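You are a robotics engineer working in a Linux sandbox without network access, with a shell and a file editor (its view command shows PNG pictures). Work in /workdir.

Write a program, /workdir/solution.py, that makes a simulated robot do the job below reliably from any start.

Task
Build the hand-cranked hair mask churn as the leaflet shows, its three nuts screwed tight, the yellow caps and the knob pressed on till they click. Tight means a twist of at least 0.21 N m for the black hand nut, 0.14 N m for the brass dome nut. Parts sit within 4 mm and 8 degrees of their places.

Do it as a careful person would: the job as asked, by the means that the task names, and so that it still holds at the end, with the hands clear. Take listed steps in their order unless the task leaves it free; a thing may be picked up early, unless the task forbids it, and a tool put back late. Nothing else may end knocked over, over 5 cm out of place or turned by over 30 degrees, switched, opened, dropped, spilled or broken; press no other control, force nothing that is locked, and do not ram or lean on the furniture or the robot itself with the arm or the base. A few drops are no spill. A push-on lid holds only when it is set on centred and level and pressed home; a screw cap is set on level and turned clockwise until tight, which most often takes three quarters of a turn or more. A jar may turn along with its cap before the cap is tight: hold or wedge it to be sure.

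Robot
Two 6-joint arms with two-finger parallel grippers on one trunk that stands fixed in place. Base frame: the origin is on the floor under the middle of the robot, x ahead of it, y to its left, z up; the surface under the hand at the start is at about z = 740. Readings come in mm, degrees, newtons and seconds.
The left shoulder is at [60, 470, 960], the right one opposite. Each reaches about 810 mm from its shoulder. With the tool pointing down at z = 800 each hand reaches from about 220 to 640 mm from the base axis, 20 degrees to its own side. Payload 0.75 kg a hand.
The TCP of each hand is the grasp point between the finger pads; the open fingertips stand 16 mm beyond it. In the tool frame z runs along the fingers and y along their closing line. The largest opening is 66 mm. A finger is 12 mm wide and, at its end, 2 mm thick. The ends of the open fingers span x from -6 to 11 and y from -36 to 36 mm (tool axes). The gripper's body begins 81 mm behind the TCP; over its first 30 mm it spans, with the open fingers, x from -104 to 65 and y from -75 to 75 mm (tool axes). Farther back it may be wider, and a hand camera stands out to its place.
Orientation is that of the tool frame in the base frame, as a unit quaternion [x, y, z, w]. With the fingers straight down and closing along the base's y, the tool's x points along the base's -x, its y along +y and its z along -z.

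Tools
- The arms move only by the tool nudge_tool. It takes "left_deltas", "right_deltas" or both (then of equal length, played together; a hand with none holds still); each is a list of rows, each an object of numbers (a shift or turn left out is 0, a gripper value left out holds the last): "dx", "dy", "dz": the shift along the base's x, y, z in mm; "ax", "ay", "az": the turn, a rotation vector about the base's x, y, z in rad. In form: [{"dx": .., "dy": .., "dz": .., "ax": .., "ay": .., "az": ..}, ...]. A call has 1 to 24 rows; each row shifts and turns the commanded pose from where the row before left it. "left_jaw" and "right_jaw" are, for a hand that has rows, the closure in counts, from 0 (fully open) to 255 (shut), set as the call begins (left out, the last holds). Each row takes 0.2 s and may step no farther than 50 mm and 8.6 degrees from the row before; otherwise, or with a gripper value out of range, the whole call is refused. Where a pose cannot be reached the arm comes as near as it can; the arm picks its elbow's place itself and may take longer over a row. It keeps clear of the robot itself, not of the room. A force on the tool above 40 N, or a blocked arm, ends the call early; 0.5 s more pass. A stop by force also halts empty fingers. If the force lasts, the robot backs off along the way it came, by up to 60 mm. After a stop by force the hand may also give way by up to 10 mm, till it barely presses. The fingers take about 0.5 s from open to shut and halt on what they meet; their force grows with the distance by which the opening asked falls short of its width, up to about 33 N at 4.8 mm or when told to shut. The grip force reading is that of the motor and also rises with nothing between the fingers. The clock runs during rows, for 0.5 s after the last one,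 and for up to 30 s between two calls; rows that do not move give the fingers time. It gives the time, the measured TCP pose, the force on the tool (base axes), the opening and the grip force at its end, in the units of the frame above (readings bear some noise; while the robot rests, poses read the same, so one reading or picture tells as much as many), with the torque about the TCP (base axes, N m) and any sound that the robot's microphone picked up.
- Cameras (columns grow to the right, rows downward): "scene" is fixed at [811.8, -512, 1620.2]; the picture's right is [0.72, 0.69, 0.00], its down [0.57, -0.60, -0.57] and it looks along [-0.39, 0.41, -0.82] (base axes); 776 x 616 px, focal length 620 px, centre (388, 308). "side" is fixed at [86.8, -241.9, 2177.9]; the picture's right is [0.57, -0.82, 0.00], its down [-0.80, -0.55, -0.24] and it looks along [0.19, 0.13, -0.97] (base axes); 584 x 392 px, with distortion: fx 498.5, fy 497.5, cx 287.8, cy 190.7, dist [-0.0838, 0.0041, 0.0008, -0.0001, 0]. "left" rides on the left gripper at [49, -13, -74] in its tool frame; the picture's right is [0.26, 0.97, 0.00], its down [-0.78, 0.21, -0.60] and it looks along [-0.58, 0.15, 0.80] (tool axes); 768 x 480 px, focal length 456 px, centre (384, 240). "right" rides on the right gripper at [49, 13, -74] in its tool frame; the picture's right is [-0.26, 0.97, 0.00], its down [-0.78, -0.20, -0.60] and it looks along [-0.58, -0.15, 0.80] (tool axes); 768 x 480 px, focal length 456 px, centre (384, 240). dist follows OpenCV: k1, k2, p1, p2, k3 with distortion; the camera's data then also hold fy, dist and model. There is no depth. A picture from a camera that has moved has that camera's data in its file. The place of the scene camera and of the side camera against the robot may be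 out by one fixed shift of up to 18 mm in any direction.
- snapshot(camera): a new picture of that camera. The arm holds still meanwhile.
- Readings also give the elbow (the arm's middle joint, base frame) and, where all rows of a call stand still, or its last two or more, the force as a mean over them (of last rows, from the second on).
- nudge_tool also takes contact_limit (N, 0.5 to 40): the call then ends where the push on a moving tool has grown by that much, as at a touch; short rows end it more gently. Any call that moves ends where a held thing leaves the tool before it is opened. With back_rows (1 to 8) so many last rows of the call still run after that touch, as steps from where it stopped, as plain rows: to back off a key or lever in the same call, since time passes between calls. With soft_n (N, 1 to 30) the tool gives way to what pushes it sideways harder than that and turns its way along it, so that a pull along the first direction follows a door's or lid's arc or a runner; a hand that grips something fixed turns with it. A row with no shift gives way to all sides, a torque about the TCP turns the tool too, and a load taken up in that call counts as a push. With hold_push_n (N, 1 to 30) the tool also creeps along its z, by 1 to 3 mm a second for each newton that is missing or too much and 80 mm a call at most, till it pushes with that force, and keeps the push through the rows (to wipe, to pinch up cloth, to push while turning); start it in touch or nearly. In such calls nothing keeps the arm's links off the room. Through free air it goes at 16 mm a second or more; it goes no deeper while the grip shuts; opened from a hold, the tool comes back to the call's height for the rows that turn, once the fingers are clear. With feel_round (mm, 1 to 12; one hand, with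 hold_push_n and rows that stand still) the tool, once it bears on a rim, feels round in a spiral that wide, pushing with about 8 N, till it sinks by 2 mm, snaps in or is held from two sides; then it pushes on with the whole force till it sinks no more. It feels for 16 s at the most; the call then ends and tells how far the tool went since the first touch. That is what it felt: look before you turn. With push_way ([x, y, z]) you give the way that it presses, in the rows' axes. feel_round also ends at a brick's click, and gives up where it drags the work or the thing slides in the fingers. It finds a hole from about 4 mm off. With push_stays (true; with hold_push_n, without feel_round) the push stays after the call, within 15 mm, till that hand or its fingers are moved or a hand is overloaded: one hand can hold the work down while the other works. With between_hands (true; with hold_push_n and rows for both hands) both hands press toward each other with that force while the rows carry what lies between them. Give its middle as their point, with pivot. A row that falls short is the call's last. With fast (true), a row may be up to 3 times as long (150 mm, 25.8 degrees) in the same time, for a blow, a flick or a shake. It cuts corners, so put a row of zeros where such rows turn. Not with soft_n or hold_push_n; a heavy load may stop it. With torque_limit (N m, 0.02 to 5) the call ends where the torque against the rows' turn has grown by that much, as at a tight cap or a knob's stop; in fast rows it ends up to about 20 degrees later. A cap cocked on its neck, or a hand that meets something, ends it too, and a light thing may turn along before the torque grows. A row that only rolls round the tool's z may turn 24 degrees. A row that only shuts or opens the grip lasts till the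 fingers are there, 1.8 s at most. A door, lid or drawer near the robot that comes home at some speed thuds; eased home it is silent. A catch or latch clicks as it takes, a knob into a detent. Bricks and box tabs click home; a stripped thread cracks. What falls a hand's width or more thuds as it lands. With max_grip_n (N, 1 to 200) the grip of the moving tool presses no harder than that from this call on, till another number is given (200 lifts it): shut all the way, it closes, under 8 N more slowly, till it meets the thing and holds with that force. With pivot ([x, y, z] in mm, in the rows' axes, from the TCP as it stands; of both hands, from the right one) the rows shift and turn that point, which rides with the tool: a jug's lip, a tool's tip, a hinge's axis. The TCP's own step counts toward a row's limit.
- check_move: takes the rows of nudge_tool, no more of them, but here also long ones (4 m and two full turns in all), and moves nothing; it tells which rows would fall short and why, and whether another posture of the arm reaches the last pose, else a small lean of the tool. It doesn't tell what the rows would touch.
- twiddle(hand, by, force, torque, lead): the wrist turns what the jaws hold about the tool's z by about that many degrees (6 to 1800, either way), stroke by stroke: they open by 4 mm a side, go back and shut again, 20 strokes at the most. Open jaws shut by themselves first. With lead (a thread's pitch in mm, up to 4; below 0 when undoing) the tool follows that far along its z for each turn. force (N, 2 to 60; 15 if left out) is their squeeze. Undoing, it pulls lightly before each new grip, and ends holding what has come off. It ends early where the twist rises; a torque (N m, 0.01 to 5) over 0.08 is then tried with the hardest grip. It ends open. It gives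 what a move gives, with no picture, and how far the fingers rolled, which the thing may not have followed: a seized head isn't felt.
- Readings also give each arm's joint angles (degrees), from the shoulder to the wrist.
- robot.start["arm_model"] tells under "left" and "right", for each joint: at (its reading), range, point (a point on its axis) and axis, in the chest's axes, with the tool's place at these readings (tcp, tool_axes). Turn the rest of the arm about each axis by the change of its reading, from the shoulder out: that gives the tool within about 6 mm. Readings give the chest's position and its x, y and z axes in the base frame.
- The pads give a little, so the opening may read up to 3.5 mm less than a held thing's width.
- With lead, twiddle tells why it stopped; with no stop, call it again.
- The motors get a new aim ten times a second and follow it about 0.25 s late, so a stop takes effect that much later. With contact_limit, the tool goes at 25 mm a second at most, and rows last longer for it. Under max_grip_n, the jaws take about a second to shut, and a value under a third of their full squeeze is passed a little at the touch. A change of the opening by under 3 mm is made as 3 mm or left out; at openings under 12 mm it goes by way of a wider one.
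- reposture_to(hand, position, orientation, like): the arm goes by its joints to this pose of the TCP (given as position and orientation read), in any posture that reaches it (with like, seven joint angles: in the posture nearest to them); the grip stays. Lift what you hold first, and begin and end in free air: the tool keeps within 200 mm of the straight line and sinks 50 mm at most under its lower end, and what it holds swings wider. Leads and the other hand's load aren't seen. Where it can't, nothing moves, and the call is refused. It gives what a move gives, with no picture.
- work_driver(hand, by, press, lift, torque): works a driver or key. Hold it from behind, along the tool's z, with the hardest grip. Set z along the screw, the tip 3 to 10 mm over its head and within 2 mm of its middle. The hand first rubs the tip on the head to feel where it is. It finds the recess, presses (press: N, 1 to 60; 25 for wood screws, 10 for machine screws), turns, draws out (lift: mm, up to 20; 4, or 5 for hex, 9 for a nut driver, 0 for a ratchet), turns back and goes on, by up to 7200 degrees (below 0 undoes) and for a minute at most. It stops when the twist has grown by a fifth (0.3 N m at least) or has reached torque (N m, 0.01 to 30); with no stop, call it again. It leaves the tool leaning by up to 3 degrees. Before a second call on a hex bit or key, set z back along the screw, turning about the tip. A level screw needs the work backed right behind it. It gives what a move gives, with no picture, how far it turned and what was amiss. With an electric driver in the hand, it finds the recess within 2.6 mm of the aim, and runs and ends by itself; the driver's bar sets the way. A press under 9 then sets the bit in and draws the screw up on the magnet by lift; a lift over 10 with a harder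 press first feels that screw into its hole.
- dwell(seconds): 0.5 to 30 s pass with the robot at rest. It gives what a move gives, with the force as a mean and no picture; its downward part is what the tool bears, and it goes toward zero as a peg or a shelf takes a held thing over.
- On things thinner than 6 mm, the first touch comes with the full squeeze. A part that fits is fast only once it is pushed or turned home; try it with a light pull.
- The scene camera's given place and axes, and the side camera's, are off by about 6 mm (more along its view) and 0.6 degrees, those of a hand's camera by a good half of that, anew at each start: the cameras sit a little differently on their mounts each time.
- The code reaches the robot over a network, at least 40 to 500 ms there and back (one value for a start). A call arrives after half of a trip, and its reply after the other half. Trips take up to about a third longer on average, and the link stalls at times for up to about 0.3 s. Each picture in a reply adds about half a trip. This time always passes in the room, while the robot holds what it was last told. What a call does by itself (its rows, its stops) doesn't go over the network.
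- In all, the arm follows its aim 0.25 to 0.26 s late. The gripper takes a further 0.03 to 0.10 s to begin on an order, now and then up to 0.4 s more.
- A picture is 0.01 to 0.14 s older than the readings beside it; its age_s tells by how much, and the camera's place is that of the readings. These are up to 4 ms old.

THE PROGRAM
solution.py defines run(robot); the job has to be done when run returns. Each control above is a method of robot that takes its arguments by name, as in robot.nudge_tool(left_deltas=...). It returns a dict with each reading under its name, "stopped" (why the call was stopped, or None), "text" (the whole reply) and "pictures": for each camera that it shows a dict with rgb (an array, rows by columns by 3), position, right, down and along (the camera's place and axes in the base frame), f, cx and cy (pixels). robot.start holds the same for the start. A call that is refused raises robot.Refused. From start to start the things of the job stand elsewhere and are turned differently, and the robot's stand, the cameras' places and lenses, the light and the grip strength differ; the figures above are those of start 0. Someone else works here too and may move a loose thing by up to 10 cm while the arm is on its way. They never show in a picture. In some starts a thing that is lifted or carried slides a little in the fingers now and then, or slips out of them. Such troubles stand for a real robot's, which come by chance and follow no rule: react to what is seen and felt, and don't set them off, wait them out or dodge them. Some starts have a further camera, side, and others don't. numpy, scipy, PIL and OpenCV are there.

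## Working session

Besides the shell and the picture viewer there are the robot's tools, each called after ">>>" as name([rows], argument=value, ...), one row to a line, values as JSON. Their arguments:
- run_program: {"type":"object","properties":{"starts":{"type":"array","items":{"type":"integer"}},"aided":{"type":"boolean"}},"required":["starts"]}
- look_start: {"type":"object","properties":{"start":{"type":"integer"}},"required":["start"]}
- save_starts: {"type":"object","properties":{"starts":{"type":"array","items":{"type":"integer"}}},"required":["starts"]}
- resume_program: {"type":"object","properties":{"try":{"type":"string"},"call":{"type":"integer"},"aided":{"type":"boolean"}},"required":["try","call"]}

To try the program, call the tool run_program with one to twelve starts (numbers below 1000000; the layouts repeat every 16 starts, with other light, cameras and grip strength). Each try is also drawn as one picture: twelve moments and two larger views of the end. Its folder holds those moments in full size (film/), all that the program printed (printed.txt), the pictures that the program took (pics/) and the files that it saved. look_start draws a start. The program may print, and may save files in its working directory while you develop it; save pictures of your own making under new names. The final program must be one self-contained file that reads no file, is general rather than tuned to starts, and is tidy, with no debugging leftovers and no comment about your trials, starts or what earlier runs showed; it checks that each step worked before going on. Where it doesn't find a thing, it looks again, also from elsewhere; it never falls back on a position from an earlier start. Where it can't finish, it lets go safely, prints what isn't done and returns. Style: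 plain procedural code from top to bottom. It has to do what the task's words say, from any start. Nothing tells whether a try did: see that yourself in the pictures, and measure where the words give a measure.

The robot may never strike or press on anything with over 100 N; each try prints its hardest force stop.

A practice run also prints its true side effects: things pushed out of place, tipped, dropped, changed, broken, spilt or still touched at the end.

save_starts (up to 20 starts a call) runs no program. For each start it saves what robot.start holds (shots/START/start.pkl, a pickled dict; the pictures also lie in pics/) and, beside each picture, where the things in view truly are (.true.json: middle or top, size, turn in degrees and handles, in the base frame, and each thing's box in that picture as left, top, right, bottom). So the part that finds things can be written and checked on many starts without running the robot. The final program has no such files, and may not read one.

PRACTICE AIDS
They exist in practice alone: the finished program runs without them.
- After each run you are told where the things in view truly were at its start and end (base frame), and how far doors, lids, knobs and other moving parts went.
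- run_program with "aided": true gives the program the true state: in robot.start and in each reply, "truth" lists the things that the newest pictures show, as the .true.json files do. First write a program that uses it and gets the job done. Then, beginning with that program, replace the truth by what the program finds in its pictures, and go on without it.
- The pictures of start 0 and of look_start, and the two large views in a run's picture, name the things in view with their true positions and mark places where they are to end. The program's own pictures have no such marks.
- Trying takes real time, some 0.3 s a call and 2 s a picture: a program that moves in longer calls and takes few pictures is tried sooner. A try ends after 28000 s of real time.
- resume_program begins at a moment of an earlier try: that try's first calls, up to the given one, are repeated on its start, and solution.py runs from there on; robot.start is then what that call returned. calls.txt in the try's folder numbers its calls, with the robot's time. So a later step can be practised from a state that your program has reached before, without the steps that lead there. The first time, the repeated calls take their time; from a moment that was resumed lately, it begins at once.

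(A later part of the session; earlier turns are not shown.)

```bash
cd /workdir; cat src/s1*.py src/s2*.py
```

```text
"""Builds the hand-cranked hair mask churn with two arms and their hand cameras.

Lengths are in mm, angles in radians unless a name says degrees. A pose is a 4x4 matrix. A part's frame has its origin in the
middle of its underside and z up; the frame of the base, whose x runs towards the ring, is also that of the whole churn.
"""
import cv2
import numpy as np
from scipy.spatial.transform import Rotation

DEG = np.pi / 180
UP = np.array([0., 0., 1.])
link = None


class Trouble(Exception):
    """A step did not work out."""


# ---------------------------------------------------------------- geometry

def rot(a, i, j):
    """The turn by one angle or many that takes axis i towards axis j."""
    R = np.zeros(np.shape(a) + (3, 3)) + np.eye(3)
    R[..., i, i] = R[..., j, j] = np.cos(a)
    R[..., j, i], R[..., i, j] = np.sin(a), -np.sin(a)
    return R


def rot_y(a):
    return rot(a, 2, 0)


def rot_z(a):
    return rot(a, 0, 1)


def turn(vector):
    return cv2.Rodrigues(np.array(vector, float))[0]


def turn_vector(R):
    return Rotation.from_matrix(R).as_rotvec()


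def pose(R, p):
    T = np.zeros(np.broadcast_shapes(np.shape(R)[:-2], np.shape(p)[:-1]) + (4, 4))
    T[..., :3, :3], T[..., :3, 3], T[..., 3, 3] = R, p, 1
    return T


def at(x, y, z, yaw=0.):
    return pose(rot_z(yaw), [x, y, z])


def inverse(T):
    return np.linalg.inv(T)


def apply(T, points):
    """One pose applied to points, or many poses to the same points."""
    shift = T[..., None, :3, 3] if np.ndim(points) == 2 else T[..., :3, 3]
    return np.asarray(points, float) @ np.swapaxes(T[..., :3, :3], -1, -2) + shift


def shifted(T, shift):
    return pose(T[..., :3, :3], T[..., :3, 3] + shift)


def twist(x, about):
    """The motion that shifts by x[:3] and turns by x[3:] about a point."""
    R = turn(x[3:])
    return pose(R, about + x[:3] - R @ about)


def untwist(motion, about):
    return np.r_[apply(motion, about) - about, turn_vector(motion[:3, :3])]


def norm(v):
    return np.linalg.norm(v, axis=-1)


def unit(v):
    return v / np.maximum(norm(v), 1e-9)[..., None]


def wrap(a, period=2 * np.pi):
    return (a + period / 2) % period - period / 2


def heading(T):
    return np.arctan2(T[1, 0] - T[0, 1], T[0, 0] + T[1, 1])


def lean(T):
    return np.arccos(np.clip(T[..., 2, 2], -1, 1))
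# ---------------------------------------------------------------- shapes

def circle(r, x=0., y=0.):
    a = np.linspace(0, 2 * np.pi, int(np.clip(6 * r, 24, 120)), endpoint=False)
    n = np.c_[np.cos(a), np.sin(a)]
    return dict(p=n * r + [x, y], n=n, centre=np.array([x, y]), r=r)


def polygon(corners, step=1.):
    corners = np.array(corners, float)
    p, n = [], []
    for a, b in zip(corners, np.roll(corners, -1, 0)):
        k = max(1, round(norm(b - a) / step))
        p.append(a + (np.arange(k)[:, None] + .5) / k * (b - a))
        n.append(np.tile(unit(b - a)[::-1] * [1, -1], (k, 1)))
    return dict(p=np.vstack(p), n=np.vstack(n), corners=corners)


def box(length, width, x=0., y=0., step=1., yaw=0.):
    corners = np.array([[-1, -1], [1, -1], [1, 1], [-1, 1]]) * [length / 2, width / 2]
    return polygon(corners @ rot_z(-yaw)[:2, :2] + [x, y], step)


def lobed(r, depth, lobes):
    a = np.arange(6 * lobes) * np.pi / 3 / lobes
    return polygon(np.c_[np.cos(a), np.sin(a)] * (r + depth * np.cos(lobes * a))[:, None], 3)


def toothed(teeth, flank):
    """The outline of a gear with a tooth on its x axis; flank lists radius and half width from root to tip."""
    tooth = np.vstack([np.array(flank) * [1, -1], flank[::-1]])
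    return polygon(np.vstack([tooth @ rot_z(-2 * np.pi * k / teeth)[:2, :2] for k in range(teeth)]), 2)


def arc_ended(r, width):
    a = np.linspace(-1, 1, 5) * np.arcsin(width / 2 / r)
    arc = r * np.c_[np.cos(a), np.sin(a)]
    return polygon(np.vstack([arc, -arc]), 1.5)


def solid(outline, z0, z1, holes=(), top=0., foot=0., steel=False):
    """An upright prism; top and foot round its edges off (None: that edge is not looked for)."""
    s = dict(outline=outline, z0=z0, z1=z1, holes=holes, top=top, foot=foot, steel=steel)
    if any('corners' in o for o in (outline, *holes)):
        low = outline['p'].min(0) - 3
        size = outline['p'].max(0) + 3 - low
        scale = min(6., 900 / size.max())
        mask = np.zeros((size * scale).astype(int)[::-1] + 1, np.uint8)
        for o in (outline, *holes):
            cv2.fillPoly(mask, [np.int32((o.get('corners', o['p']) - low) * scale * 16)], int(o is outline), shift=4)
        s.update(mask=cv2.erode(mask, np.ones((5, 5))), low=low, scale=scale)
    return s


def pin(r, z0, z1, x=0., chamfer=1.5):
    return [solid(circle(r, x), z0, z1 - chamfer, steel=True),
            solid(circle(r - chamfer, x), z1 - chamfer, z1, foot=None, steel=True)]


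def wire_loops(reach, z0, z1, r):
    ends = [((6, z0), (reach - 3, z0)), ((reach, z0 + 3), (reach, z1 - 3)), ((6, z1), (reach - 3, z1))]
    return [dict(rod=[rot_z(k * np.pi / 2) @ [x, 0, z] for x, z in pair], r=r, steel=True) for k in range(4) for pair in ends]


def kind(name, colour, solids, **facts):
    """A kind of part. It looks the same after a turn by period degrees (0: after any) and can rest at the tilts in rests."""
    skin = []
    for s in solids:
        if 'rod' in s:
            skin.append(np.linspace(*s['rod'], 6) * [1.1, 1.1, 1])
        else:
            rim = s['outline']['p'][::max(1, round(3 / np.median(norm(np.diff(s['outline']['p'], axis=0)))))]
            skin += [np.c_[rim, np.full(len(rim), z)] for z in np.linspace(s['z0'], s['z1'], int((s['z1'] - s['z0']) / 8) + 2)]
    skin = np.vstack(skin)
    middle = (skin.min(0) + skin.max(0)) / 2
    return dict(dict(count=1, period=0, rests=(0,), name=name, colour=colour, solids=solids, skin=skin, middle=middle, height=skin[:, 2].max(),
                     size=norm(skin - middle).max()), **facts)


def moved(part, motion):
    return dict(part, T=motion @ part['T'])


def middle(part):
    return apply(part['T'], part['middle'])


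KINDS = {k['name']: k for k in (
    kind('mat', 'mat', [solid(box(800, 320, step=5), -8, 0, top=2.5, foot=None)], period=180),
    kind('base', 'green', [solid(box(250, 130, step=3), 0, 18, top=5.3, foot=6.5), solid(circle(59.4, 25), 18, 22.8, [circle(54.7, 25)]),
                  *pin(4, 18, 120, 105), *pin(4, 18, 120, -105)], period=360),
    kind('pot', 'cream', [solid(circle(54), 0, 3.6, top=None, foot=2.4), solid(circle(51), 3.5, 3.7, foot=None),
                          solid(circle(54), 3.6, 66.6, [circle(51)], top=None, foot=None), solid(circle(54), 66.6, 69, [circle(51)]),
                          solid(circle(53.3), 69, 70, [circle(51.5)], foot=None)]),
    kind('bar', 'blue', [solid(arc_ended(49.5, 24), 0, 11), *pin(3, 11, 40, 20), *pin(3, 11, 40, -20)], period=180),
    kind('paddle', 'steel', [solid(circle(5.9), 0, 82), solid(box(7.8, 7.8), 82, 95), *pin(3.5, 95, 103, chamfer=1),
                    *wire_loops(16.5, 6, 44.6, 1.8)], count=2, period=90, rests=(0, 90)),
    kind('sleeve', 'black', [solid(circle(10), 0, 82, [circle(4.4)])], count=2),
    kind('bridge', 'green', [solid(box(240, 50, step=2), 0, 8, [circle(4.4, 105), circle(4.4, -105), circle(9.5, 5), circle(9.5, 45)]),
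                    *pin(4, 8, 71, -45)], period=360),
    kind('nut', 'black', [solid(circle(7.7), 0, 4, [circle(4.3)]), solid(lobed(14.5, .5, 8), 4, 15.9, [circle(4.3)], top=1.7, foot=1.25),
                 solid(circle(13.07), 15.9, 16, [circle(4.3)], foot=None)], count=2, period=45, rests=(0, 180)),
    kind('collar', 'steel', [solid(circle(12), 0, 8, [circle(4.4)])]),
    kind('bush', 'brass', [solid(circle(8.9), 0, 6.5, [circle(6.4)]), solid(circle(14), 6.5, 14.5, [circle(6.4)])], count=2,
         rests=(0, 54, 90, 180)),
    kind('gear', 'white', [solid(toothed(10, [(14.8, 2.46), (19.7, 2.7), (23.5, .83)]), 0, 12, [box(8.6, 8.6)])], count=2,
         period=180, teeth=10),
    kind('cap', 'yellow', [solid(circle(9), 0, 11, [circle(3.5)], top=None), solid(circle(9), 8, 14, top=2.2, foot=None)],
         count=2, rests=(0, 90, 180)),
    kind('big gear', 'red', [solid(toothed(15, [(24.85, 2.5), (29.8, 2.65), (33.5, .83)]), 0, 12), solid(circle(12), 12, 34),
                      solid(box(15.5, 15.5), 34, 44, [circle(4.4)])], period=360, teeth=15),
    kind('crank', 'steel', [solid(circle(15.9), 0, 10, [box(16.6, 16.6)]), solid(box(41, 17.5, 33.5), 0, 9.1, top=1),
                   *pin(4, 9.1, 26, 45)], period=360),
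    kind('knob', 'brown', [solid(circle(11), 0, 28, [circle(5)], top=None), solid(circle(11), 24, 32, top=3, foot=None)],
         rests=(0, 90, 180)),
    kind('dome nut', 'brass', [solid(circle(11.8), 0, 14, [circle(4.3)], top=None), solid(circle(11.8), 10, 17, top=2.7, foot=None)],
         rests=(0, 90, 180)))}
```

```bash
cd /workdir; cat src/s3*.py src/s4*.py
```

```text
# ---------------------------------------------------------------- fitting shapes to pictures

def hidden(solids, P, eye):
    """Which of the points P the solids hide from the eye (all in their frame)."""
    D = eye - P
    D[np.abs(D) < 1e-9] = 1e-9
    out = np.zeros(len(P), bool)
    for s in solids:
        if 'rod' in s:
            continue
        ta = (s['z0'] + .15 + .7 * (s['foot'] or 0) - P[:, 2]) / D[:, 2]
        tb = (s['z1'] - .15 - .7 * (s['top'] or 0) - P[:, 2]) / D[:, 2]
        ta, tb = np.maximum(np.minimum(ta, tb), 0), np.minimum(np.maximum(ta, tb), 1)
        i = np.flatnonzero((tb > ta) & ~out)
        if not len(i):
            continue
        A, B = P[i, :2] + ta[i, None] * D[i, :2], P[i, :2] + tb[i, None] * D[i, :2]
        if 'mask' in s:
            Q = A[:, None] + np.linspace(0, 1, 11)[:, None] * (B - A)[:, None]
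            Q = np.clip((Q - s['low']) * s['scale'] + .5, 0, np.array(s['mask'].shape[::-1]) - 1).astype(int)
            out[i] = s['mask'][Q[..., 1], Q[..., 0]].any(1)
        else:
            A, B = A - s['outline']['centre'], B - s['outline']['centre']
            E = B - A
            t = np.clip(-(A * E).sum(1) / ((E * E).sum(1) + 1e-9), 0, 1)
            hit = norm(A + t[:, None] * E) < s['outline']['r'] - .15 - .3 * (s['top'] or 0)
            for hole in s['holes']:
                hit &= np.maximum(norm(A), norm(B)) > hole['r'] + .15
            out[i] = hit
    return out


def line_edge(a, b, outward):
    k = int(np.clip(norm(b - a) / 1.2, 1, 36))
    return np.c_[a + (np.arange(k)[:, None] + .5) / k * (b - a), np.tile(np.r_[unit(b - a), outward, 1], (k, 1))]


def rim_edge(outline, z, up, rounding, eye, side=1):
    """Edge points round the top (up = 1) or the underside (up = -1) of an outline, or of a hole (side = -1)."""
    p, n = outline['p'], outline['n'] * side
    rise = (eye[2] - z) * up
    a = np.arctan2(((p - eye[:2]) * n).sum(1) * np.sign(rise), abs(rise))
    zero = np.zeros(len(p))
    rows = np.c_[p - n * rounding * (1 - np.cos(a))[:, None], z - up * rounding * (1 - np.sin(a)),
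                 -n[:, 1], n[:, 0], zero, n * np.cos(a)[:, None], up * np.sin(a), a > 0]
    return rows[a > 0] if rounding else rows


def edges(solids, eye):
    """The edges seen from the eye, in rows: point, tangent, direction out of the material, is it a contour, solid's number."""
    found = []
    for number, s in enumerate(solids):
        rows = []
        if 'rod' in s:
            a, b = s['rod']
            side = unit(np.cross(b - a, eye - a)) * s['r']
            rows = [line_edge(a + d, b + d, d) for d in (side, -side)]
        else:
            o = s['outline']
            for z, up, rounding in ((s['z1'], 1, s['top']), (s['z0'], -1, s['foot'])):
                if rounding is not None:
                    rows.append(rim_edge(o, z, up, rounding, eye))
                    rows += [rim_edge(hole, z, up, 0, eye, -1) for hole in s['holes']]
            low, high = s['z0'] + (s['foot'] or 0), s['z1'] - (s['top'] or 0)
            if high - low > 2.5 and 'r' in o and norm(eye[:2] - o['centre']) > o['r']:
                d = eye[:2] - o['centre']
                for a in np.arctan2(d[1], d[0]) + np.array([-1, 1]) * np.arccos(o['r'] / norm(d)):
                    n = np.array([np.cos(a), np.sin(a), 0])
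                    p = np.r_[o['centre'], 0] + o['r'] * n
                    rows.append(line_edge(p + low * UP, p + high * UP, n))
            elif high - low > 2.5 and len(o.get('corners', ())) == 4 and not s['top']:
                rows += [line_edge(np.r_[c, low], np.r_[c, high], np.r_[c, 0]) for c in o['corners']]
        rows = np.vstack(rows or [np.zeros((0, 10))])
        found.append(np.c_[rows, np.full(len(rows), number)])
    found = np.vstack(found)
    return found[~hidden(solids, found[:, :3], eye)]


def project(view, points):
    Y = (points - view['T'][:3, 3]) @ view['T'][:3, :3]
    return Y[..., :2] / np.maximum(Y[..., 2:], 1) * view['f'] + view['centre']


def ray(view, pixel):
    d = (np.asarray(pixel) - view['centre']) / view['f']
    return np.concatenate([d, np.ones_like(d[..., :1])], -1) @ view['T'][:3, :3].T


def on_level(view, pixel, z):
    d, eye = ray(view, pixel), view['T'][:3, 3]
    return eye + d * (z - eye[2]) / np.minimum(d[..., 2:], -1e-3)


def in_picture(view, uv):
    height, width = view['free'].shape
    ok = (uv[:, 0] > 4) & (uv[:, 0] < width - 5) & (uv[:, 1] > 4) & (uv[:, 1] < height - 5)
    ok[ok] = view['free'][uv[ok, 1].astype(int), uv[ok, 0].astype(int)]
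    return ok


def outline(view, part, others=()):
    """The edge points of a part that show in a view, with their pixels and outward normals in the picture."""
    eye, T = view['T'][:3, 3], part['T']
    E = edges(part['solids'], apply(inverse(T), eye))
    W = apply(T, E[:, :3])
    uv = project(view, W)
    ok = in_picture(view, uv) & ((W - eye) @ view['T'][:3, 2] > 20)
    sight = unit(W - eye)
    for other in others:
        near = ok & (norm(np.cross(sight, middle(other) - eye)) < other['size'])
        if near.any() and other['T'] is not T:
            back = inverse(other['T'])
            ok[near] = ~hidden(other['solids'], apply(back, W[near]), apply(back, eye))
    E, W, uv = E[ok], W[ok], uv[ok]
    n = unit(project(view, W + .1 * E[:, 3:6] @ T[:3, :3].T) - uv)[:, ::-1] * [1, -1]
    n[((project(view, W + .1 * E[:, 6:9] @ T[:3, :3].T) - uv) * n).sum(1) < 0] *= -1
    return dict(points=W, uv=uv, n=n, contour=E[:, 9] > 0, solid=E[:, 10].astype(int))


def profiles(image, uv, n, span):
    """The colours along each normal, from -span to span pixels."""
    Q = uv[:, None] + np.arange(-span, span + 1.)[:, None] * n[:, None]
    total = 0
    for side in (-1.5, 0, 1.5):
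        R = (Q + side * (n[:, ::-1] * [1, -1])[:, None]).astype(np.float32)
        total = total + cv2.remap(image, R[..., 0], R[..., 1], cv2.INTER_LINEAR, borderMode=cv2.BORDER_REPLICATE)
    return total / 3


def seek(view, line, reach):
    """For each edge point, the offset along its normal to the likeliest edge in the picture, and that edge's strength."""
    span = int(2 * reach) + 3
    colours = profiles(view['image'], line['uv'], line['n'], span)
    step = (colours[:, 2:] - colours[:, :-2]) / (2 * colours.mean(1, keepdims=True) + 16)
    grey = step.mean(2, keepdims=True)
    g = np.sqrt(grey[..., 0] ** 2 + 5 * ((step - grey) ** 2).sum(2))
    offsets = np.arange(2 - span, span - 1)
    middle = g[:, 1:-1]
    peak = (middle >= g[:, 2:]) & (middle > g[:, :-2])
    k = np.argmax(peak * middle ** 2 / (middle ** 2 + .06 ** 2) * np.exp(-.5 * (offsets / reach) ** 2), 1)
    i = np.arange(len(k))
    a, b, c = g[i, k], g[i, k + 1], g[i, k + 2]
    return offsets[k] + np.clip((a - c) / np.minimum(2 * (a - 2 * b + c), -1e-6), -.5, .5), peak[i, k] * b * b / (b * b + .03 ** 2)


def edge_maps(view):
    """How clearly the picture has an edge at each pixel, for eight directions of its normal."""
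    if 'maps' not in view:
        mix = np.float32([[1 / 3, 1 / 3, 1 / 3], [1.6, -1.6, 0], [.9, .9, -1.8]])
        image = cv2.transform(np.log(view['image'] + 8), mix)
        gx, gy = (cv2.Sobel(image, cv2.CV_32F, dx, 1 - dx, scale=1 / 8) for dx in (1, 0))
        xx, xy, yy = (gx * gx).sum(2), (gx * gy).sum(2), (gy * gy).sum(2)
        maps = [np.maximum(np.cos(a) * (xx - yy) + 2 * np.sin(a) * xy, 0) / (xx + yy + .03 ** 2) for a in np.arange(8) * np.pi / 4]
        view['maps'] = np.float16([cv2.GaussianBlur(np.float32(m), (0, 0), 1.2) * view['free'] for m in maps])
    return view['maps']


def sensitivity(view, line, about):
    """How far each edge point moves along its normal for a twist about a point."""
    R, n = view['T'][:3, :3], line['n']
    Y = (line['points'] - view['T'][:3, 3]) @ R
    pull = (np.c_[n, -(n * Y[:, :2]).sum(1) / Y[:, 2]] * view['f'] / Y[:, 2:]) @ R.T
    return np.c_[pull, np.cross(line['points'] - about, pull)]


def fit(views, parts, about, spread, others=(), start=np.eye(4), reaches=(4, 3, 2, 1.5, 1.2)):
    """Moves a rigid group of parts onto the edges in the views.

    spread holds the uncertainty of the parts' poses as a twist about a point. Gives the motion, the share of the edge points
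    that lie on an edge, their number, and the information on the twist.
    """
    prior = np.diag(np.asarray(spread, float) ** -2) if np.ndim(spread) == 1 else spread
    motion, share, count, information = start, 0., 0, np.zeros((6, 6))
    for reach in reaches:
        group = [moved(part, motion) for part in parts]
        centre = apply(motion, about)
        rows = []
        for view in views:
            for part in group:
                line = outline(view, part, [*group, *others])
                if len(line['uv']):
                    rows.append(np.c_[sensitivity(view, line, centre), np.transpose(seek(view, line, reach)), line['contour']])
        if not rows:
            return motion, 0., 0, information
        rows = np.vstack(rows)
        A, offset, strength, contour = rows[:, :6], rows[:, 6], rows[:, 7], rows[:, 8]
        so_far, x = untwist(motion, about), np.zeros(6)
        for _ in range(5):
            weight = strength * (1 + contour) / (1 + ((offset - A @ x) / (.5 * reach)) ** 2) ** 2 / (2 * reach ** 2)
            information = A.T @ (A * weight[:, None])
            x = np.linalg.solve(information + prior, A.T @ (weight * offset) - prior @ so_far)
        motion = twist(x, centre) @ motion
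        share = np.average(strength * np.exp(-.5 * (offset - A @ x) ** 2), weights=1 + contour)
        count = len(rows)
    return motion, share, count, information
# ---------------------------------------------------------------- arms

SIDE = {'left': 1, 'right': -1}
SHOULDER = {hand: np.array([60, 470. * side, 960]) for hand, side in SIDE.items()}
UPPER_ARM, FOREARM, HAND = np.array([59.55, 0, 300]), 300., 199.8
DOWN = np.diag([-1., 1, -1])
RUN_UP = np.array([.3, .9, .5, .4, .4, .3]) * DEG
STIFFNESS = np.array([2, 5.3, 3.5, 1.2, 2.1, 1]) * 1000 / DEG
MOUNT = {hand: pose(rot_z(165.1 * DEG * side) @ rot_y(36.6 * DEG) @ rot_z(-90 * DEG), [48.7, -12.8 * side, -74.4])
         for hand, side in SIDE.items()}
FINGER = np.array([[8.42, 0, 15.37], [8.32, 1.5, 15.77], [-1.33, -.15, 15], [-.79, 1.5, 14],
                   [18.12, 6.5, -38.07], [19.32, 25.3, -38.77], [-19.67, 4.9, -35.83], [-13.19, 19, -40.95]])
KNUCKLE = np.array([[x, y, z] for x, z in ((19, -38), (28.5, -49), (31.5, -60), (-24, -45), (-24, -75), (20, -72)) for y in (5, 34)])
arms, things, sounds = {}, {}, []


def chain(hand, q):
    """The tool's pose as the robot reckons it from joint angles q, with a point on each joint's axis and the axes."""
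    waist = rot_z(q[0])
    upper = waist @ rot_y(q[1])
    fore = upper @ rot_y(q[2])
    rolled = fore @ rot_z(q[3])
    tool = rolled @ rot_y(q[4]) @ rot_z(q[5])
    elbow = SHOULDER[hand] + upper @ UPPER_ARM
    wrist = elbow + fore[:, 2] * FOREARM
    return (pose(tool, wrist + tool[:, 2] * HAND), np.array([SHOULDER[hand], SHOULDER[hand], elbow, wrist, wrist, wrist]),
            np.array([UP, waist[:, 1], waist[:, 1], fore[:, 2], rolled[:, 1], tool[:, 2]]))


def solve_chain(hand, T):
    """The joint angles for one pose or many, with the arm stretched out towards those that lie too far."""
    w = T[..., :3, 3] - T[..., :3, 2] * HAND - SHOULDER[hand]
    upper, crook = norm(UPPER_ARM), np.arctan2(UPPER_ARM[0], UPPER_ARM[2])
    bend = np.arccos(np.clip((norm(w) ** 2 - upper ** 2 - FOREARM ** 2) / (2 * upper * FOREARM), -1, 1))
    waist = np.arctan2(w[..., 1], w[..., 0])
    lift = np.arctan2(norm(w[..., :2]), w[..., 2]) - np.arctan2(FOREARM * np.sin(bend), upper + FOREARM * np.cos(bend)) - crook
    M = rot_y(-lift - bend - crook) @ rot_z(-waist) @ T[..., :3, :3]
    return np.stack([waist, lift, bend + crook, np.arctan2(M[..., 1, 2], M[..., 0, 2]), lean(M),
                     np.arctan2(M[..., 2, 1], -M[..., 2, 0])], -1)


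def set_errors(hand, errors):
    """An arm's error figures are six offsets of its joints' readings and a twist of its shoulder."""
    arms[hand].update(errors=errors, offsets=errors[:6], stand=twist(errors[6:], SHOULDER[hand]))


def tool_at(hand, q):
    """The tool's true pose at joint readings q."""
    return arms[hand]['stand'] @ chain(hand, q + arms[hand]['offsets'])[0]


def joints_for(hand, T):
    """The joint readings at which the tool truly is at T."""
    return solve_chain(hand, inverse(arms[hand]['stand']) @ T) - arms[hand]['offsets']


def note(reply):
    """Takes the readings of a reply in."""
    for hand, side in SIDE.items():
        read = chain(hand, np.delete(reply[hand + '_joint angles'], 2) * DEG * [-side, 1, 1, -side, 1, -side])[0]
        q = solve_chain(hand, shifted(read, (reply[hand + '_position'] - read[:3, 3]) / 2))
        arms[hand].update(q=q, T=tool_at(hand, q), width=reply[hand + '_width'], force=np.array(reply[hand + '_contact_force']))
    sounds.extend(line for line in reply['text'].splitlines() if line.startswith('heard'))
    return reply


def row(step):
    return dict(zip(('dx', 'dy', 'dz', 'ax', 'ay', 'az'), map(float, step)))


def send(rows, jaw=None, **options):
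    """Plays the rows of one hand or both and tells whether they were played to their end; notices when a held part is gone."""
    if jaw is not None:
        options.update({hand + '_jaw': int(np.clip(round(255 * (1 - jaw / 66)), 0, 255)) for hand in rows})
    for first in range(0, max(map(len, rows.values())), 24):
        try:
            reply = note(link.nudge_tool(**{hand + '_deltas': rows[hand][first:first + 24] for hand in rows}, **options))
        except link.Refused:
            return False
        for hand in rows:
            arm = arms[hand]
            if arm['held'] and (arm['width'] < 1 or 'left the tool' in (reply['stopped'] or '')):
                key = arm['held']
                arm.update(held=None, slack=np.zeros(6))
                things[key].update(T=held_pose(hand), lost=True)
                raise Trouble(f'the {key} has slipped out of the {hand} hand')
        if reply['stopped'] or 'out of reach' in reply['text']:
            return False
    return True


def held_pose(hand):
    return arms[hand]['T'] @ arms[hand]['grip']


def in_place(hand, rows, **options):
    """Plays rows that leave the aims of all joints but the last as they are."""
    arm = arms[hand]
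    aim = arm['q'] + arm['slack']
    through = send({hand: rows}, **options)
    arm['slack'] = np.r_[(aim - arm['q'])[:5], 0]
    return through


def set_jaw(hand, width, **options):
    in_place(hand, [row([0])], jaw=width, **options)


def friction(hand, q):
    """How far each joint trails its aim; at the shoulder that grows with the reach."""
    wrist = chain(hand, q)[1][3]
    return np.array([.15, .1 + .0016 * norm((wrist - SHOULDER[hand])[:2]), .42, .18, .25, .1]) * DEG


def aim_for(hand, q):
    """The pose that has to be commanded for the joints to sag to the readings q."""
    T, points, axes = chain(hand, q)
    levers = (np.cross(UP, apply(T, [0, 0, -100]) - points) * axes).sum(1)
    return chain(hand, q - levers * np.array([0, .65, .52, 2, 1.3, 0]) * DEG / 300)[0]


def rows_along(hand, path, pace):
    """The rows that lead an arm through a list of joint readings, each joint's aim ahead by what its friction takes."""
    q, slack = arms[hand]['q'], arms[hand]['slack']
    aim, lead, rows = aim_for(hand, q + slack), np.clip(slack / friction(hand, q), -1, 1), []
    for goal in path:
        travel = norm(tool_at(hand, goal)[:3, 3] - tool_at(hand, q)[:3, 3])
        count = int(max(travel / pace, np.abs((goal - q) * [1, 1, 1, 1, 1, .7]).sum() / (7.5 * DEG))) + 1
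        step = (goal - q) / count
        for _ in range(count):
            q, lead = q + step, np.clip(lead + step / (.08 * DEG), -1, 1)
            T = aim_for(hand, q + friction(hand, q) * lead)
            move = np.r_[T[:3, 3] - aim[:3, 3], turn_vector(T[:3, :3] @ aim[:3, :3].T)]
            pieces = int(max(norm(move[:3]) / 48, norm(move[3:]) / (8.4 * DEG))) + 1
            rows += [row(move / pieces)] * pieces
            aim = T
    return rows, friction(hand, q) * lead


def follow(paths, pace=30., rest=0, touching=False, may_stop=False, **options):
    """Leads one arm or both along paths of joint readings, and keeps track of how far their aims lie from where they are."""
    plans = {hand: rows_along(hand, path, pace) for hand, path in paths.items()}
    length = max(len(rows) for rows, _ in plans.values()) + rest
    through = send({hand: rows + [row([0])] * (length - len(rows)) for hand, (rows, _) in plans.items()}, **options)
    for hand, (_, lead) in plans.items():
        arms[hand]['slack'] = through * (lead + touching * (paths[hand][-1] - arms[hand]['q']))
    if not through and not may_stop:
        raise Trouble(f'the {" or ".join(paths)} hand was stopped on its way')
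    return through


def straight(hand, start, end, step=25.):
    """Joint angles along the straight way between two poses."""
    move = untwist(end @ inverse(start), start[:3, 3])
    count = int(max(norm(move[:3]) / step, norm(move[3:]) / (7 * DEG))) + 1
    return [joints_for(hand, twist(move * k / count, start[:3, 3]) @ start) for k in range(1, count + 1)]


def go(hand, T, **options):
    follow({hand: straight(hand, arms[hand]['T'], T)}, **options)


def nudge(hand, way, **options):
    go(hand, shifted(arms[hand]['T'], way), **options)


def roll(hand, to, pace=23, **options):
    """Turns the last joint alone to a reading, by pace degrees a row; tells whether it got there."""
    arm = arms[hand]
    angle = to - arm['q'][5]
    count = int(abs(angle) / (pace * DEG)) + 1
    step = aim_for(hand, arm['q'] + arm['slack'])[:3, 2] * angle / count
    return in_place(hand, [row([0, 0, 0, *step])] * count, **options)


def line_up(hand, T, way, points, within, run_up):
    """Brings the tool to T, with each joint's friction taken up in the sense in which it turns to go on along a way.

    It comes again, making up for the mean of its misses, while some points of the tool lie farther than within from their lines.
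    """
    arm, q = arms[hand], joints_for(hand, T)
    start = q - run_up * RUN_UP * np.sign(joints_for(hand, shifted(T, 10 * way)) - q)
    for count in range(1, 7):
        path = straight(hand, arm['T'], tool_at(hand, start)) + list(np.linspace(start, q, 4 * run_up + 1)) + [q]
        follow({hand: path}, pace=16)
        miss = apply(T, points) - apply(arm['T'], points)
        if norm(np.cross(miss, way)).max() < within and np.abs(miss @ way).max() < 3:
            break
        arm['slack'] = arm['slack'] + (1 - 1 / count) * (q - arm['q'])


def bear(hand, T, force):
    """Aims the tool at T, and beyond by as much as its joints give under a straight downward push with that force."""
    q = joints_for(hand, T)
    read, points, axes = chain(hand, q)
    torques = (np.cross(apply(read, [0, 0, 12]) - points, -force * UP) * axes).sum(1)
    follow({hand: [q + torques / STIFFNESS]}, pace=5, rest=3, touching=True, may_stop=True)


def finger_corners(corners, width):
    return [(corners + [0, width / 2, 0]) * [1, side, 1] for side in (-1, 1)]


def look(hand):
    return make_view(hand, link.snapshot(camera=hand)['pictures'][hand])


def make_view(hand, picture):
    arm = arms[hand]
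    view = dict(image=cv2.GaussianBlur(np.float32(picture['rgb']), (0, 0), .8), f=picture['f'], hand=hand, q=arm['q'],
                centre=np.array([picture['cx'] - .5, picture['cy'] - .5]), tool=arm['T'], T=arm['T'] @ arm['mount'])
    mask_fingers(view, arm['width'])
    return view


def mask_fingers(view, width):
    """Marks the pixels of a view that the fingers leave free."""
    covered = np.zeros(view['image'].shape[:2], np.uint8)
    for corners in finger_corners(FINGER, width) + finger_corners(KNUCKLE, width):
        cv2.fillConvexPoly(covered, cv2.convexHull(np.int32(project(view, apply(view['tool'], corners)))), 1)
    view['free'] = cv2.dilate(covered, np.ones((9, 9))) == 0


def measure_mount(hand, views):
    """Finds where the camera sits on the hand from the outlines of the open fingers."""
    image = np.max([view['image'] for view in views], 0)
    view = dict(image=image, f=views[0]['f'], centre=views[0]['centre'], T=MOUNT[hand], free=np.ones(image.shape[:2], bool))
    spread, t = np.array([2.5, 2.5, 2.5, .005, .005, .005]), np.linspace(.03, .97, 24)[:, None]
    for reach in (14, 10, 7, 5, 3, 2, 1.5, 1.5):
        parts = []
        for corners in finger_corners(FINGER, 66):
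            uv = project(view, corners)
            hull = cv2.convexHull(np.float32(uv), returnPoints=False)[:, 0]
            for a, b in zip(hull, np.roll(hull, -1)):
                if min(a, b) < 4:
                    points = (corners[a] + t * (corners[b] - corners[a]))[::1 if norm(uv[b] - uv[a]) > 20 else 8]
                    parts.append(np.c_[points, np.tile(unit(uv[b] - uv[a])[::-1] * [1, -1], (len(points), 1))])
        parts = np.vstack(parts)
        parts = parts[in_picture(view, project(view, parts[:, :3])) & (parts[:, 2] > -22)]
        line = dict(points=parts[:, :3], uv=project(view, parts[:, :3]), n=parts[:, 3:])
        span = int(2 * reach) + 2
        grey = profiles(image, line['uv'], line['n'], span).mean(2)
        rise = np.maximum(grey[:, 2:] - grey[:, :-2], 0) ** 3 / (grey[:, :-2] + 8) + 1e-9
        offset = rise @ np.arange(1 - span, span) / rise.sum(1)
        eye = view['T'][:3, 3]
        A, so_far, x = -sensitivity(view, line, eye), untwist(view['T'] @ inverse(MOUNT[hand]), MOUNT[hand][:3, 3]), np.zeros(6)
        for _ in range(5):
            weight = 1 / (1 + ((offset - A @ x) / (.5 * reach)) ** 2)
            x = np.linalg.solve(A.T @ (A * weight[:, None]) + np.diag(spread ** -2), A.T @ (weight * offset) - so_far / spread ** 2)
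        view['T'] = twist(x, eye) @ view['T']
    arms[hand]['mount'] = view['T']
    return np.median(np.abs(offset - A @ x))


def start_arms():
    for hand in SIDE:
        arms[hand] = dict(mount=MOUNT[hand], slack=np.zeros(6), cast=np.zeros(2), held=None)
        set_errors(hand, np.zeros(12))
    note(link.start)
```

```bash
cd /workdir; cat src/s5*.py src/s6*.py
```

```text
# ---------------------------------------------------------------- calibrating the arms

TABLE, MAT = 740., 748.
FLAT = np.array([30, 30, .05, .0005, .0005, .1])
ERROR_SPREAD = np.r_[np.array([.7, .5, .5, 2.2, 1.5, 2.5]) * DEG, 4, 2.5, 1.7, .005, .006, .003]
VIEW_SPREAD = np.array([.4, .4, .4, .001, .001, .001])


def aim_view(view, residue=np.zeros(6)):
    """Sets a view's pose from its joint readings and the arm's present error figures."""
    view['tool'] = tool_at(view['hand'], view['q'])
    T = view['tool'] @ arms[view['hand']]['mount']
    view['T'] = twist(residue, T[:3, 3]) @ T


def calibrate(views, parts, reaches):
    """Adjusts the arms' error figures and the places of flat-standing parts till the outlines lie on the edges in all views."""
    first_view = 24 + 6 * len(parts)
    spread = np.concatenate([ERROR_SPREAD] * 2 + [FLAT] * len(parts) + [VIEW_SPREAD] * len(views))
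    x = np.r_[arms['left']['errors'], arms['right']['errors'], np.zeros(len(spread) - 24)]
    for reach in reaches:
        H, g = np.diag(spread ** -2), -x / spread ** 2
        for j, view in enumerate(views):
            hand, eye = view['hand'], view['T'][:3, 3]
            _, points, axes = chain(hand, view['q'] + arms[hand]['offsets'])
            points, axes = np.vstack([points, [SHOULDER[hand]] * 3]), np.vstack([axes, np.eye(3)])
            carry = np.insert(np.c_[np.cross(axes, eye - points), axes], [6] * 3, np.eye(3, 6), 0).T
            for i, part in enumerate(parts):
                line = outline(view, part, parts)
                if len(line['uv']) > 10:
                    offset, strength = seek(view, line, reach)
                    by_camera = -sensitivity(view, line, eye)
                    A = np.c_[by_camera @ carry, sensitivity(view, line, part['T'][:3, 3]), by_camera]
                    weight = strength * (1 + line['contour']) / (1 + (offset / reach) ** 2) ** 2 / (2 * reach ** 2)
                    k = np.r_[np.arange(12) + 12 * (hand == 'right'), np.arange(6) + 24 + 6 * i, np.arange(6) + first_view + 6 * j]
                    H[np.ix_(k, k)] += A.T @ (A * weight[:, None])
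                    g[k] += A.T @ (weight * offset)
        step = np.linalg.solve(H, g)
        x += step
        set_errors('left', x[:12].copy())
        set_errors('right', x[12:24].copy())
        for part, change in zip(parts, step[24:].reshape(-1, 6)):
            part['T'] = twist(change, part['T'][:3, 3]) @ part['T']
        for view, residue in zip(views, x[first_view:].reshape(-1, 6)):
            aim_view(view, residue)
            view['residue'] = residue
# ---------------------------------------------------------------- finding the parts

# A colour is log(red / green), log(green / blue) and log(brightness / the picture's median), each with its spread.
COLOURS = dict(mat=((0, .23, 0), (.06, .07, .6)), green=((-.29, .33, -.3), (.1, .09, .6)), blue=((-.3, -.27, -.3), (.16, .17, .7)),
               red=((1.15, .26, -.7), (.35, .2, .8)), yellow=((.31, 1.4, -.2), (.1, .3, .6)), brass=((.35, 1.2, -.5), (.12, .35, .7)),
               brown=((.55, .6, -.6), (.13, .17, .6)), black=((.05, .15, -1.1), (.09, .15, .35)),
               white=((.09, .17, .4), (.04, .05, .3)), cream=((.11, .23, 0), (.04, .08, .6)), steel=((.07, .22, 0), (.1, .12, .8)))
CELL = 4.
GRID = np.stack(np.meshgrid(np.arange(200, 760, CELL), np.arange(-700, 640, CELL), indexing='ij'), -1)


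def coloured(view, colour):
    """How well each pixel has a colour; steel has to show edges that cross as well."""
    if colour not in view:
        logs = np.log(view['image'] + 6)
        grey = logs.mean(2)
        tint = np.dstack([logs[..., :2] - logs[..., 1:] - arms[view['hand']]['cast'], grey - np.median(grey[view['free']])])
        mean, spread = np.float32(COLOURS[colour])
        likeness = np.exp(-.5 * (((tint - mean) / spread) ** 2).sum(2))
        if colour == 'steel':
            corners = cv2.cornerMinEigenVal(cv2.GaussianBlur(grey, (0, 0), 1), 13)
            likeness = np.minimum(2.5 * cv2.GaussianBlur(likeness, (0, 0), 3), 1) * corners / (corners + 6e-4)
        view[colour] = np.float16(likeness)
    return np.float32(view[colour])


def measure_cast(hand, views):
    """Finds a camera's colour cast from the mat."""
    logs = np.log(np.vstack([view['image'][view['free']][::50] for view in views]) + 6)
    tints, cast = logs[:, :2] - logs[:, 1:] - COLOURS['mat'][0][:2], np.zeros(2)
    for width in (.1, .07, .05, .04):
        cast = np.median(tints[norm(tints - cast) < width], 0)
    arms[hand]['cast'] = np.float32(cast)


def floor(points):
    """The height of the mat or the table under some points."""
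    if 'mat' not in things:
        return np.full(np.shape(points)[:-1], MAT)
    mat = things['mat']
    inside = np.abs((points[..., :2] - mat['T'][:2, 3]) @ mat['T'][:2, :2]) < mat['skin'][:, :2].max(0) - .7
    return np.where(inside.all(-1), MAT, TABLE)


def on_table(points):
    """Which points lie on the part of the table that is round the mat and in front of the leaflet."""
    x, y = np.moveaxis(points[..., :2] - things['mat']['T'][:2, 3], -1, 0)
    return (x > -210) & (x < np.where(np.abs(y) < 290, 180, 230)) & (y > -600) & (y < 520)


def settled(part, R, xy):
    """A part with its middle over xy, turned by R and lowered onto what lies beneath."""
    T = pose(R, np.r_[xy[:2], 0] - R @ part['middle'])
    skin = apply(T, part['skin'])
    lift = (floor(skin) - skin[:, 2]).max() + {'bridge': 8, 'mat': -8}.get(part['name'], 0)
    return dict(part, T=shifted(T, UP * lift))


def attitudes(part):
    """The ways in which a part can rest on level ground."""
    found = []
    for tilt in part['rests']:
        period = 360 / part['teeth'] if 'teeth' in part else part['period'] if tilt in (0, 180) else 360
        count = int(period * DEG * min(part['size'], 150) / 5) + 1
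        found += [rot_z(k * period * DEG / count) @ rot_y(tilt * DEG) @ rot_z(45 * DEG * (tilt == 90)) for k in range(count)]
    return found


def slopes(part, xy):
    """The tilts that the mat's edge may give a part near xy."""
    found = [np.eye(3)]
    if 'mat' in things and part['size'] < 60:
        mat = things['mat']
        local = (xy - mat['T'][:2, 3]) @ mat['T'][:2, :2]
        beyond = np.abs(local) - mat['skin'][:, :2].max(0)
        axis = np.argmax(beyond)
        if abs(beyond[axis]) < part['size']:
            along = np.cross(UP, mat['T'][:3, axis] * np.sign(local[axis]))
            found += [turn(along * share * min(8 / part['size'], .6)) for share in (.6, 1.1)]
    return found


def uncovered(view, parts):
    """The pixels of a view that neither the fingers nor some parts cover."""
    free = np.uint8(view['free'])
    for part in parts:
        for s in part['solids']:
            if 'outline' in s and part['name'] != 'mat':
                rim = s['outline'].get('corners', s['outline']['p'][::3])
                points = apply(part['T'], np.vstack([np.c_[rim, np.full(len(rim), z)] for z in (s['z0'], s['z1'])]))
                if ((points - view['T'][:3, 3]) @ view['T'][:3, 2]).min() > 10:
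                    hull = cv2.convexHull(np.int32(project(view, points)))
                    cv2.polylines(cv2.fillConvexPoly(free, hull, 0), [hull], True, 0, 11)
    return free


def top_view(views, colour, height, others):
    """How well the views agree on a colour at each cell of the grid, at a height above the floor."""
    points = np.dstack([GRID, floor(GRID) + height])
    total, weights = 0, .05
    for view in views:
        uv = np.float32(project(view, points))
        weight = (300 / norm(points - view['T'][:3, 3])) ** 4 * cv2.remap(uncovered(view, others), uv, None, cv2.INTER_NEAREST)
        total = total + weight * cv2.remap(cv2.blur(coloured(view, colour), (5, 5)), uv, None, cv2.INTER_LINEAR)
        weights = weights + weight
    return np.float32(total / weights)


def stencil(part, R):
    """A filter that answers where a part's footprint stands out from its surroundings."""
    corners = (part['skin'] - part['middle']) @ R.T
    half = int(norm(corners[:, :2]).max() / CELL) + 4
    inside = np.zeros((2 * half + 1,) * 2, np.float32)
    cv2.fillConvexPoly(inside, cv2.convexHull(np.int32(np.round(corners[:, 1::-1] / CELL + half))), 1)
    around = cv2.dilate(inside, np.ones((7, 7))) - inside
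    return inside / inside.sum() - .7 * around / around.sum()


def candidates(views, part, others, count, allowed):
    """The likeliest places of a kind of part, each with the attitudes that suit it."""
    height = {'mat': 0, 'base': 16, 'bridge': 16, 'big gear': 12, 'bar': 11, 'paddle': 20, 'crank': 8, 'pot': 10}.get(part['name'], part['height'] * .6)
    evidence = top_view(views, part['colour'], height, others)
    ways = attitudes(part)
    scores = np.array([cv2.filter2D(evidence, -1, stencil(part, R), borderType=cv2.BORDER_CONSTANT) for R in ways])
    best = scores.max(0) * allowed
    found = []
    while len(found) < count and best.max() > max(.02, .2 * scores.max()):
        i, j = np.unravel_index(best.argmax(), best.shape)
        near = scores[:, max(i - 2, 0):i + 3, max(j - 2, 0):j + 3].max((1, 2))
        margin = .97 if part['size'] > 100 else .6
        found.append((GRID[i, j], [R for R, score in zip(ways, near) if score >= margin * best[i, j]]))
        best[norm(GRID - GRID[i, j]) < max(20, .7 * part['size'])] = 0
    return found


def glide(views, part, others, reach):
    """Shifts a part over the table, by up to reach, to where its outline lies best on edges; gives it with that score."""
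    steps = np.arange(-reach, reach + .1, 1.5)
    shifts = np.stack(np.meshgrid(steps, steps, [0.]), -1).reshape(-1, 3)
    total, count = 0, 20
    for view in views:
        line = outline(view, part, others)
        pick = slice(None, None, len(line['uv']) // 120 + 1)
        k = np.round(np.arctan2(line['n'][pick, 1], line['n'][pick, 0]) * 8 / np.pi).astype(int) % 8
        uv = line['uv'][pick, None] + project(view, middle(part) + shifts) - project(view, middle(part))
        uv = np.clip(uv + .5, 0, np.array(view['free'].shape[::-1]) - 1).astype(int)
        total, count = total + edge_maps(view)[k[:, None], uv[..., 1], uv[..., 0]].sum(0, float), count + len(k)
    return total.max() / count, dict(part, T=shifted(part['T'], shifts[total.argmax()]))


def best_views(views, point, count):
    def rank(view):
        return norm(point - view['T'][:3, 3]) / (.01 + in_picture(view, project(view, point + 15 * np.r_[np.eye(3), -np.eye(3)])).mean() ** 3)
    return [view for view in sorted(views, key=rank)[:count] if in_picture(view, project(view, point[None]))[0]]


def colour_share(views, part, others):
    """How much of a part's outline has the part's colour on its inside."""
    values = [0.]
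    for view in views:
        line = outline(view, part, others)
        pick = line['contour'] & ~np.array([s['steel'] for s in part['solids']])[line['solid']]
        uv = (line['uv'] - 2.5 * line['n'] + .5)[pick].astype(int)
        values += list(coloured(view, part['colour'])[uv[:, 1], uv[:, 0]])
    return np.mean(values)


def refined(views, part, others, spread, reaches=(4, 3, 2, 1.5, 1.2)):
    motion, share, _, _ = fit(views, [part], middle(part), spread, others, reaches=reaches)
    return dict(moved(part, motion), share=share)


def best_tooth(views, part, others):
    """A gear turned by whole teeth so that its square fits the views best."""
    turns = np.arange(0, part['period'], 360 / part['teeth']) * DEG
    fits = [refined(views, dict(part, T=part['T'] @ at(0, 0, 0, a)), others, [1, 1, .3, .01, .01, .03], (1.2,)) for a in turns]
    return max(fits, key=lambda guess: guess['share'])


def identify(views, part, xy, ways, others):
    """The pose near xy in which a kind of part fits the views best."""
    large = part['size'] > 100
    views = best_views(views, np.r_[xy, MAT + 10], 6 if large else 4)
    if not views:
        return dict(part, score=0)
    tilts = slopes(part, xy)
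    guesses = sorted((glide(views[:3], settled(part, tilt @ R, xy), others, {'pot': 36, 'base': 15, 'bridge': 15, 'paddle': 15}.get(part['name'], 9)) for R in ways for tilt in tilts),
                     key=lambda guess: -guess[0])
    give = .12 if len(tilts) > 1 else .01
    spread = [4, 4, .3 + 10 * give, give, give, .1]
    fits = [refined(views, settled(guess, guess['T'][:3, :3], middle(guess)), others, spread) for _, guess in guesses[:4]]
    best = max(fits, key=lambda guess: guess['share'])
    if 'teeth' in part:
        best = best_tooth(views, best, others)
    return dict(best, score=best['share'] * min(1, colour_share(views, best, others) / .3))


def find(views, part, others, count=1, within=True):
    """Up to count parts of a kind that the views show apart from the others, the best first."""
    allowed = within & on_table(GRID)
    for other in others:
        if other['name'] != 'mat':
            corners = cv2.convexHull(np.int32((apply(other['T'], other['skin'])[:, 1::-1] - GRID[0, 0, ::-1]) / CELL + .5))
            allowed = allowed & (cv2.fillConvexPoly(np.zeros(allowed.shape, np.uint8), corners, 1) == 0)
    tries = count + (4 if part['colour'] == 'steel' else 2 if part['size'] < 100 else 1)
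    fits = [identify(views, part, xy, ways, others) for xy, ways in candidates(views, part, others, tries, allowed)]
    found = []
    for guess in sorted(fits, key=lambda guess: -guess['score']):
        if guess['score'] > .1 and all(norm(middle(guess) - middle(other)) > 18 for other in found):
            found.append(guess)
    return found


def find_mat(views):
    """Finds the mat, and with it a first calibration of both arms."""
    places = candidates(views, KINDS['mat'], [], 1, True)
    if not places:
        raise Trouble('the mat is nowhere to be seen')
    xy, ways = places[0]
    mat = settled(KINDS['mat'], ways[len(ways) // 2], xy)
    masks = [cv2.morphologyEx(cv2.blur(coloured(view, 'mat'), (3, 3)), cv2.MORPH_CLOSE, np.ones((41, 41))) for view in views]
    calibrate([dict(view, image=cv2.merge([100 + 100 * mask] * 3)) for view, mask in zip(views, masks)], [mat],
              (50, 40, 30, 25, 20, 16, 12, 9, 7, 5))
    for view in views:
        aim_view(view)
    calibrate(views, [mat], (5, 4, 3))
    return mat


def find_all(views, names):
    """Enters the parts of some kinds in things, the clearest first."""
    for least in (.55, .4):
        wanted = [KINDS[name] for name in names if len(of_kind(name)) < KINDS[name]['count']]
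        fits = [guess for part in wanted for guess in find(views, part, list(things.values()), part['count'] - len(of_kind(part['name'])))]
        for guess in sorted(fits, key=lambda guess: -guess['score']):
            count = len(of_kind(guess['name']))
            if guess['score'] > least and count < guess['count'] and all(norm(middle(guess) - middle(p)) > 18 or p['size'] > 100 for p in things.values()):
                things[guess['name'] + ' 2' * count] = guess


def of_kind(name):
    return [part for part in things.values() if part['name'] == name]
```

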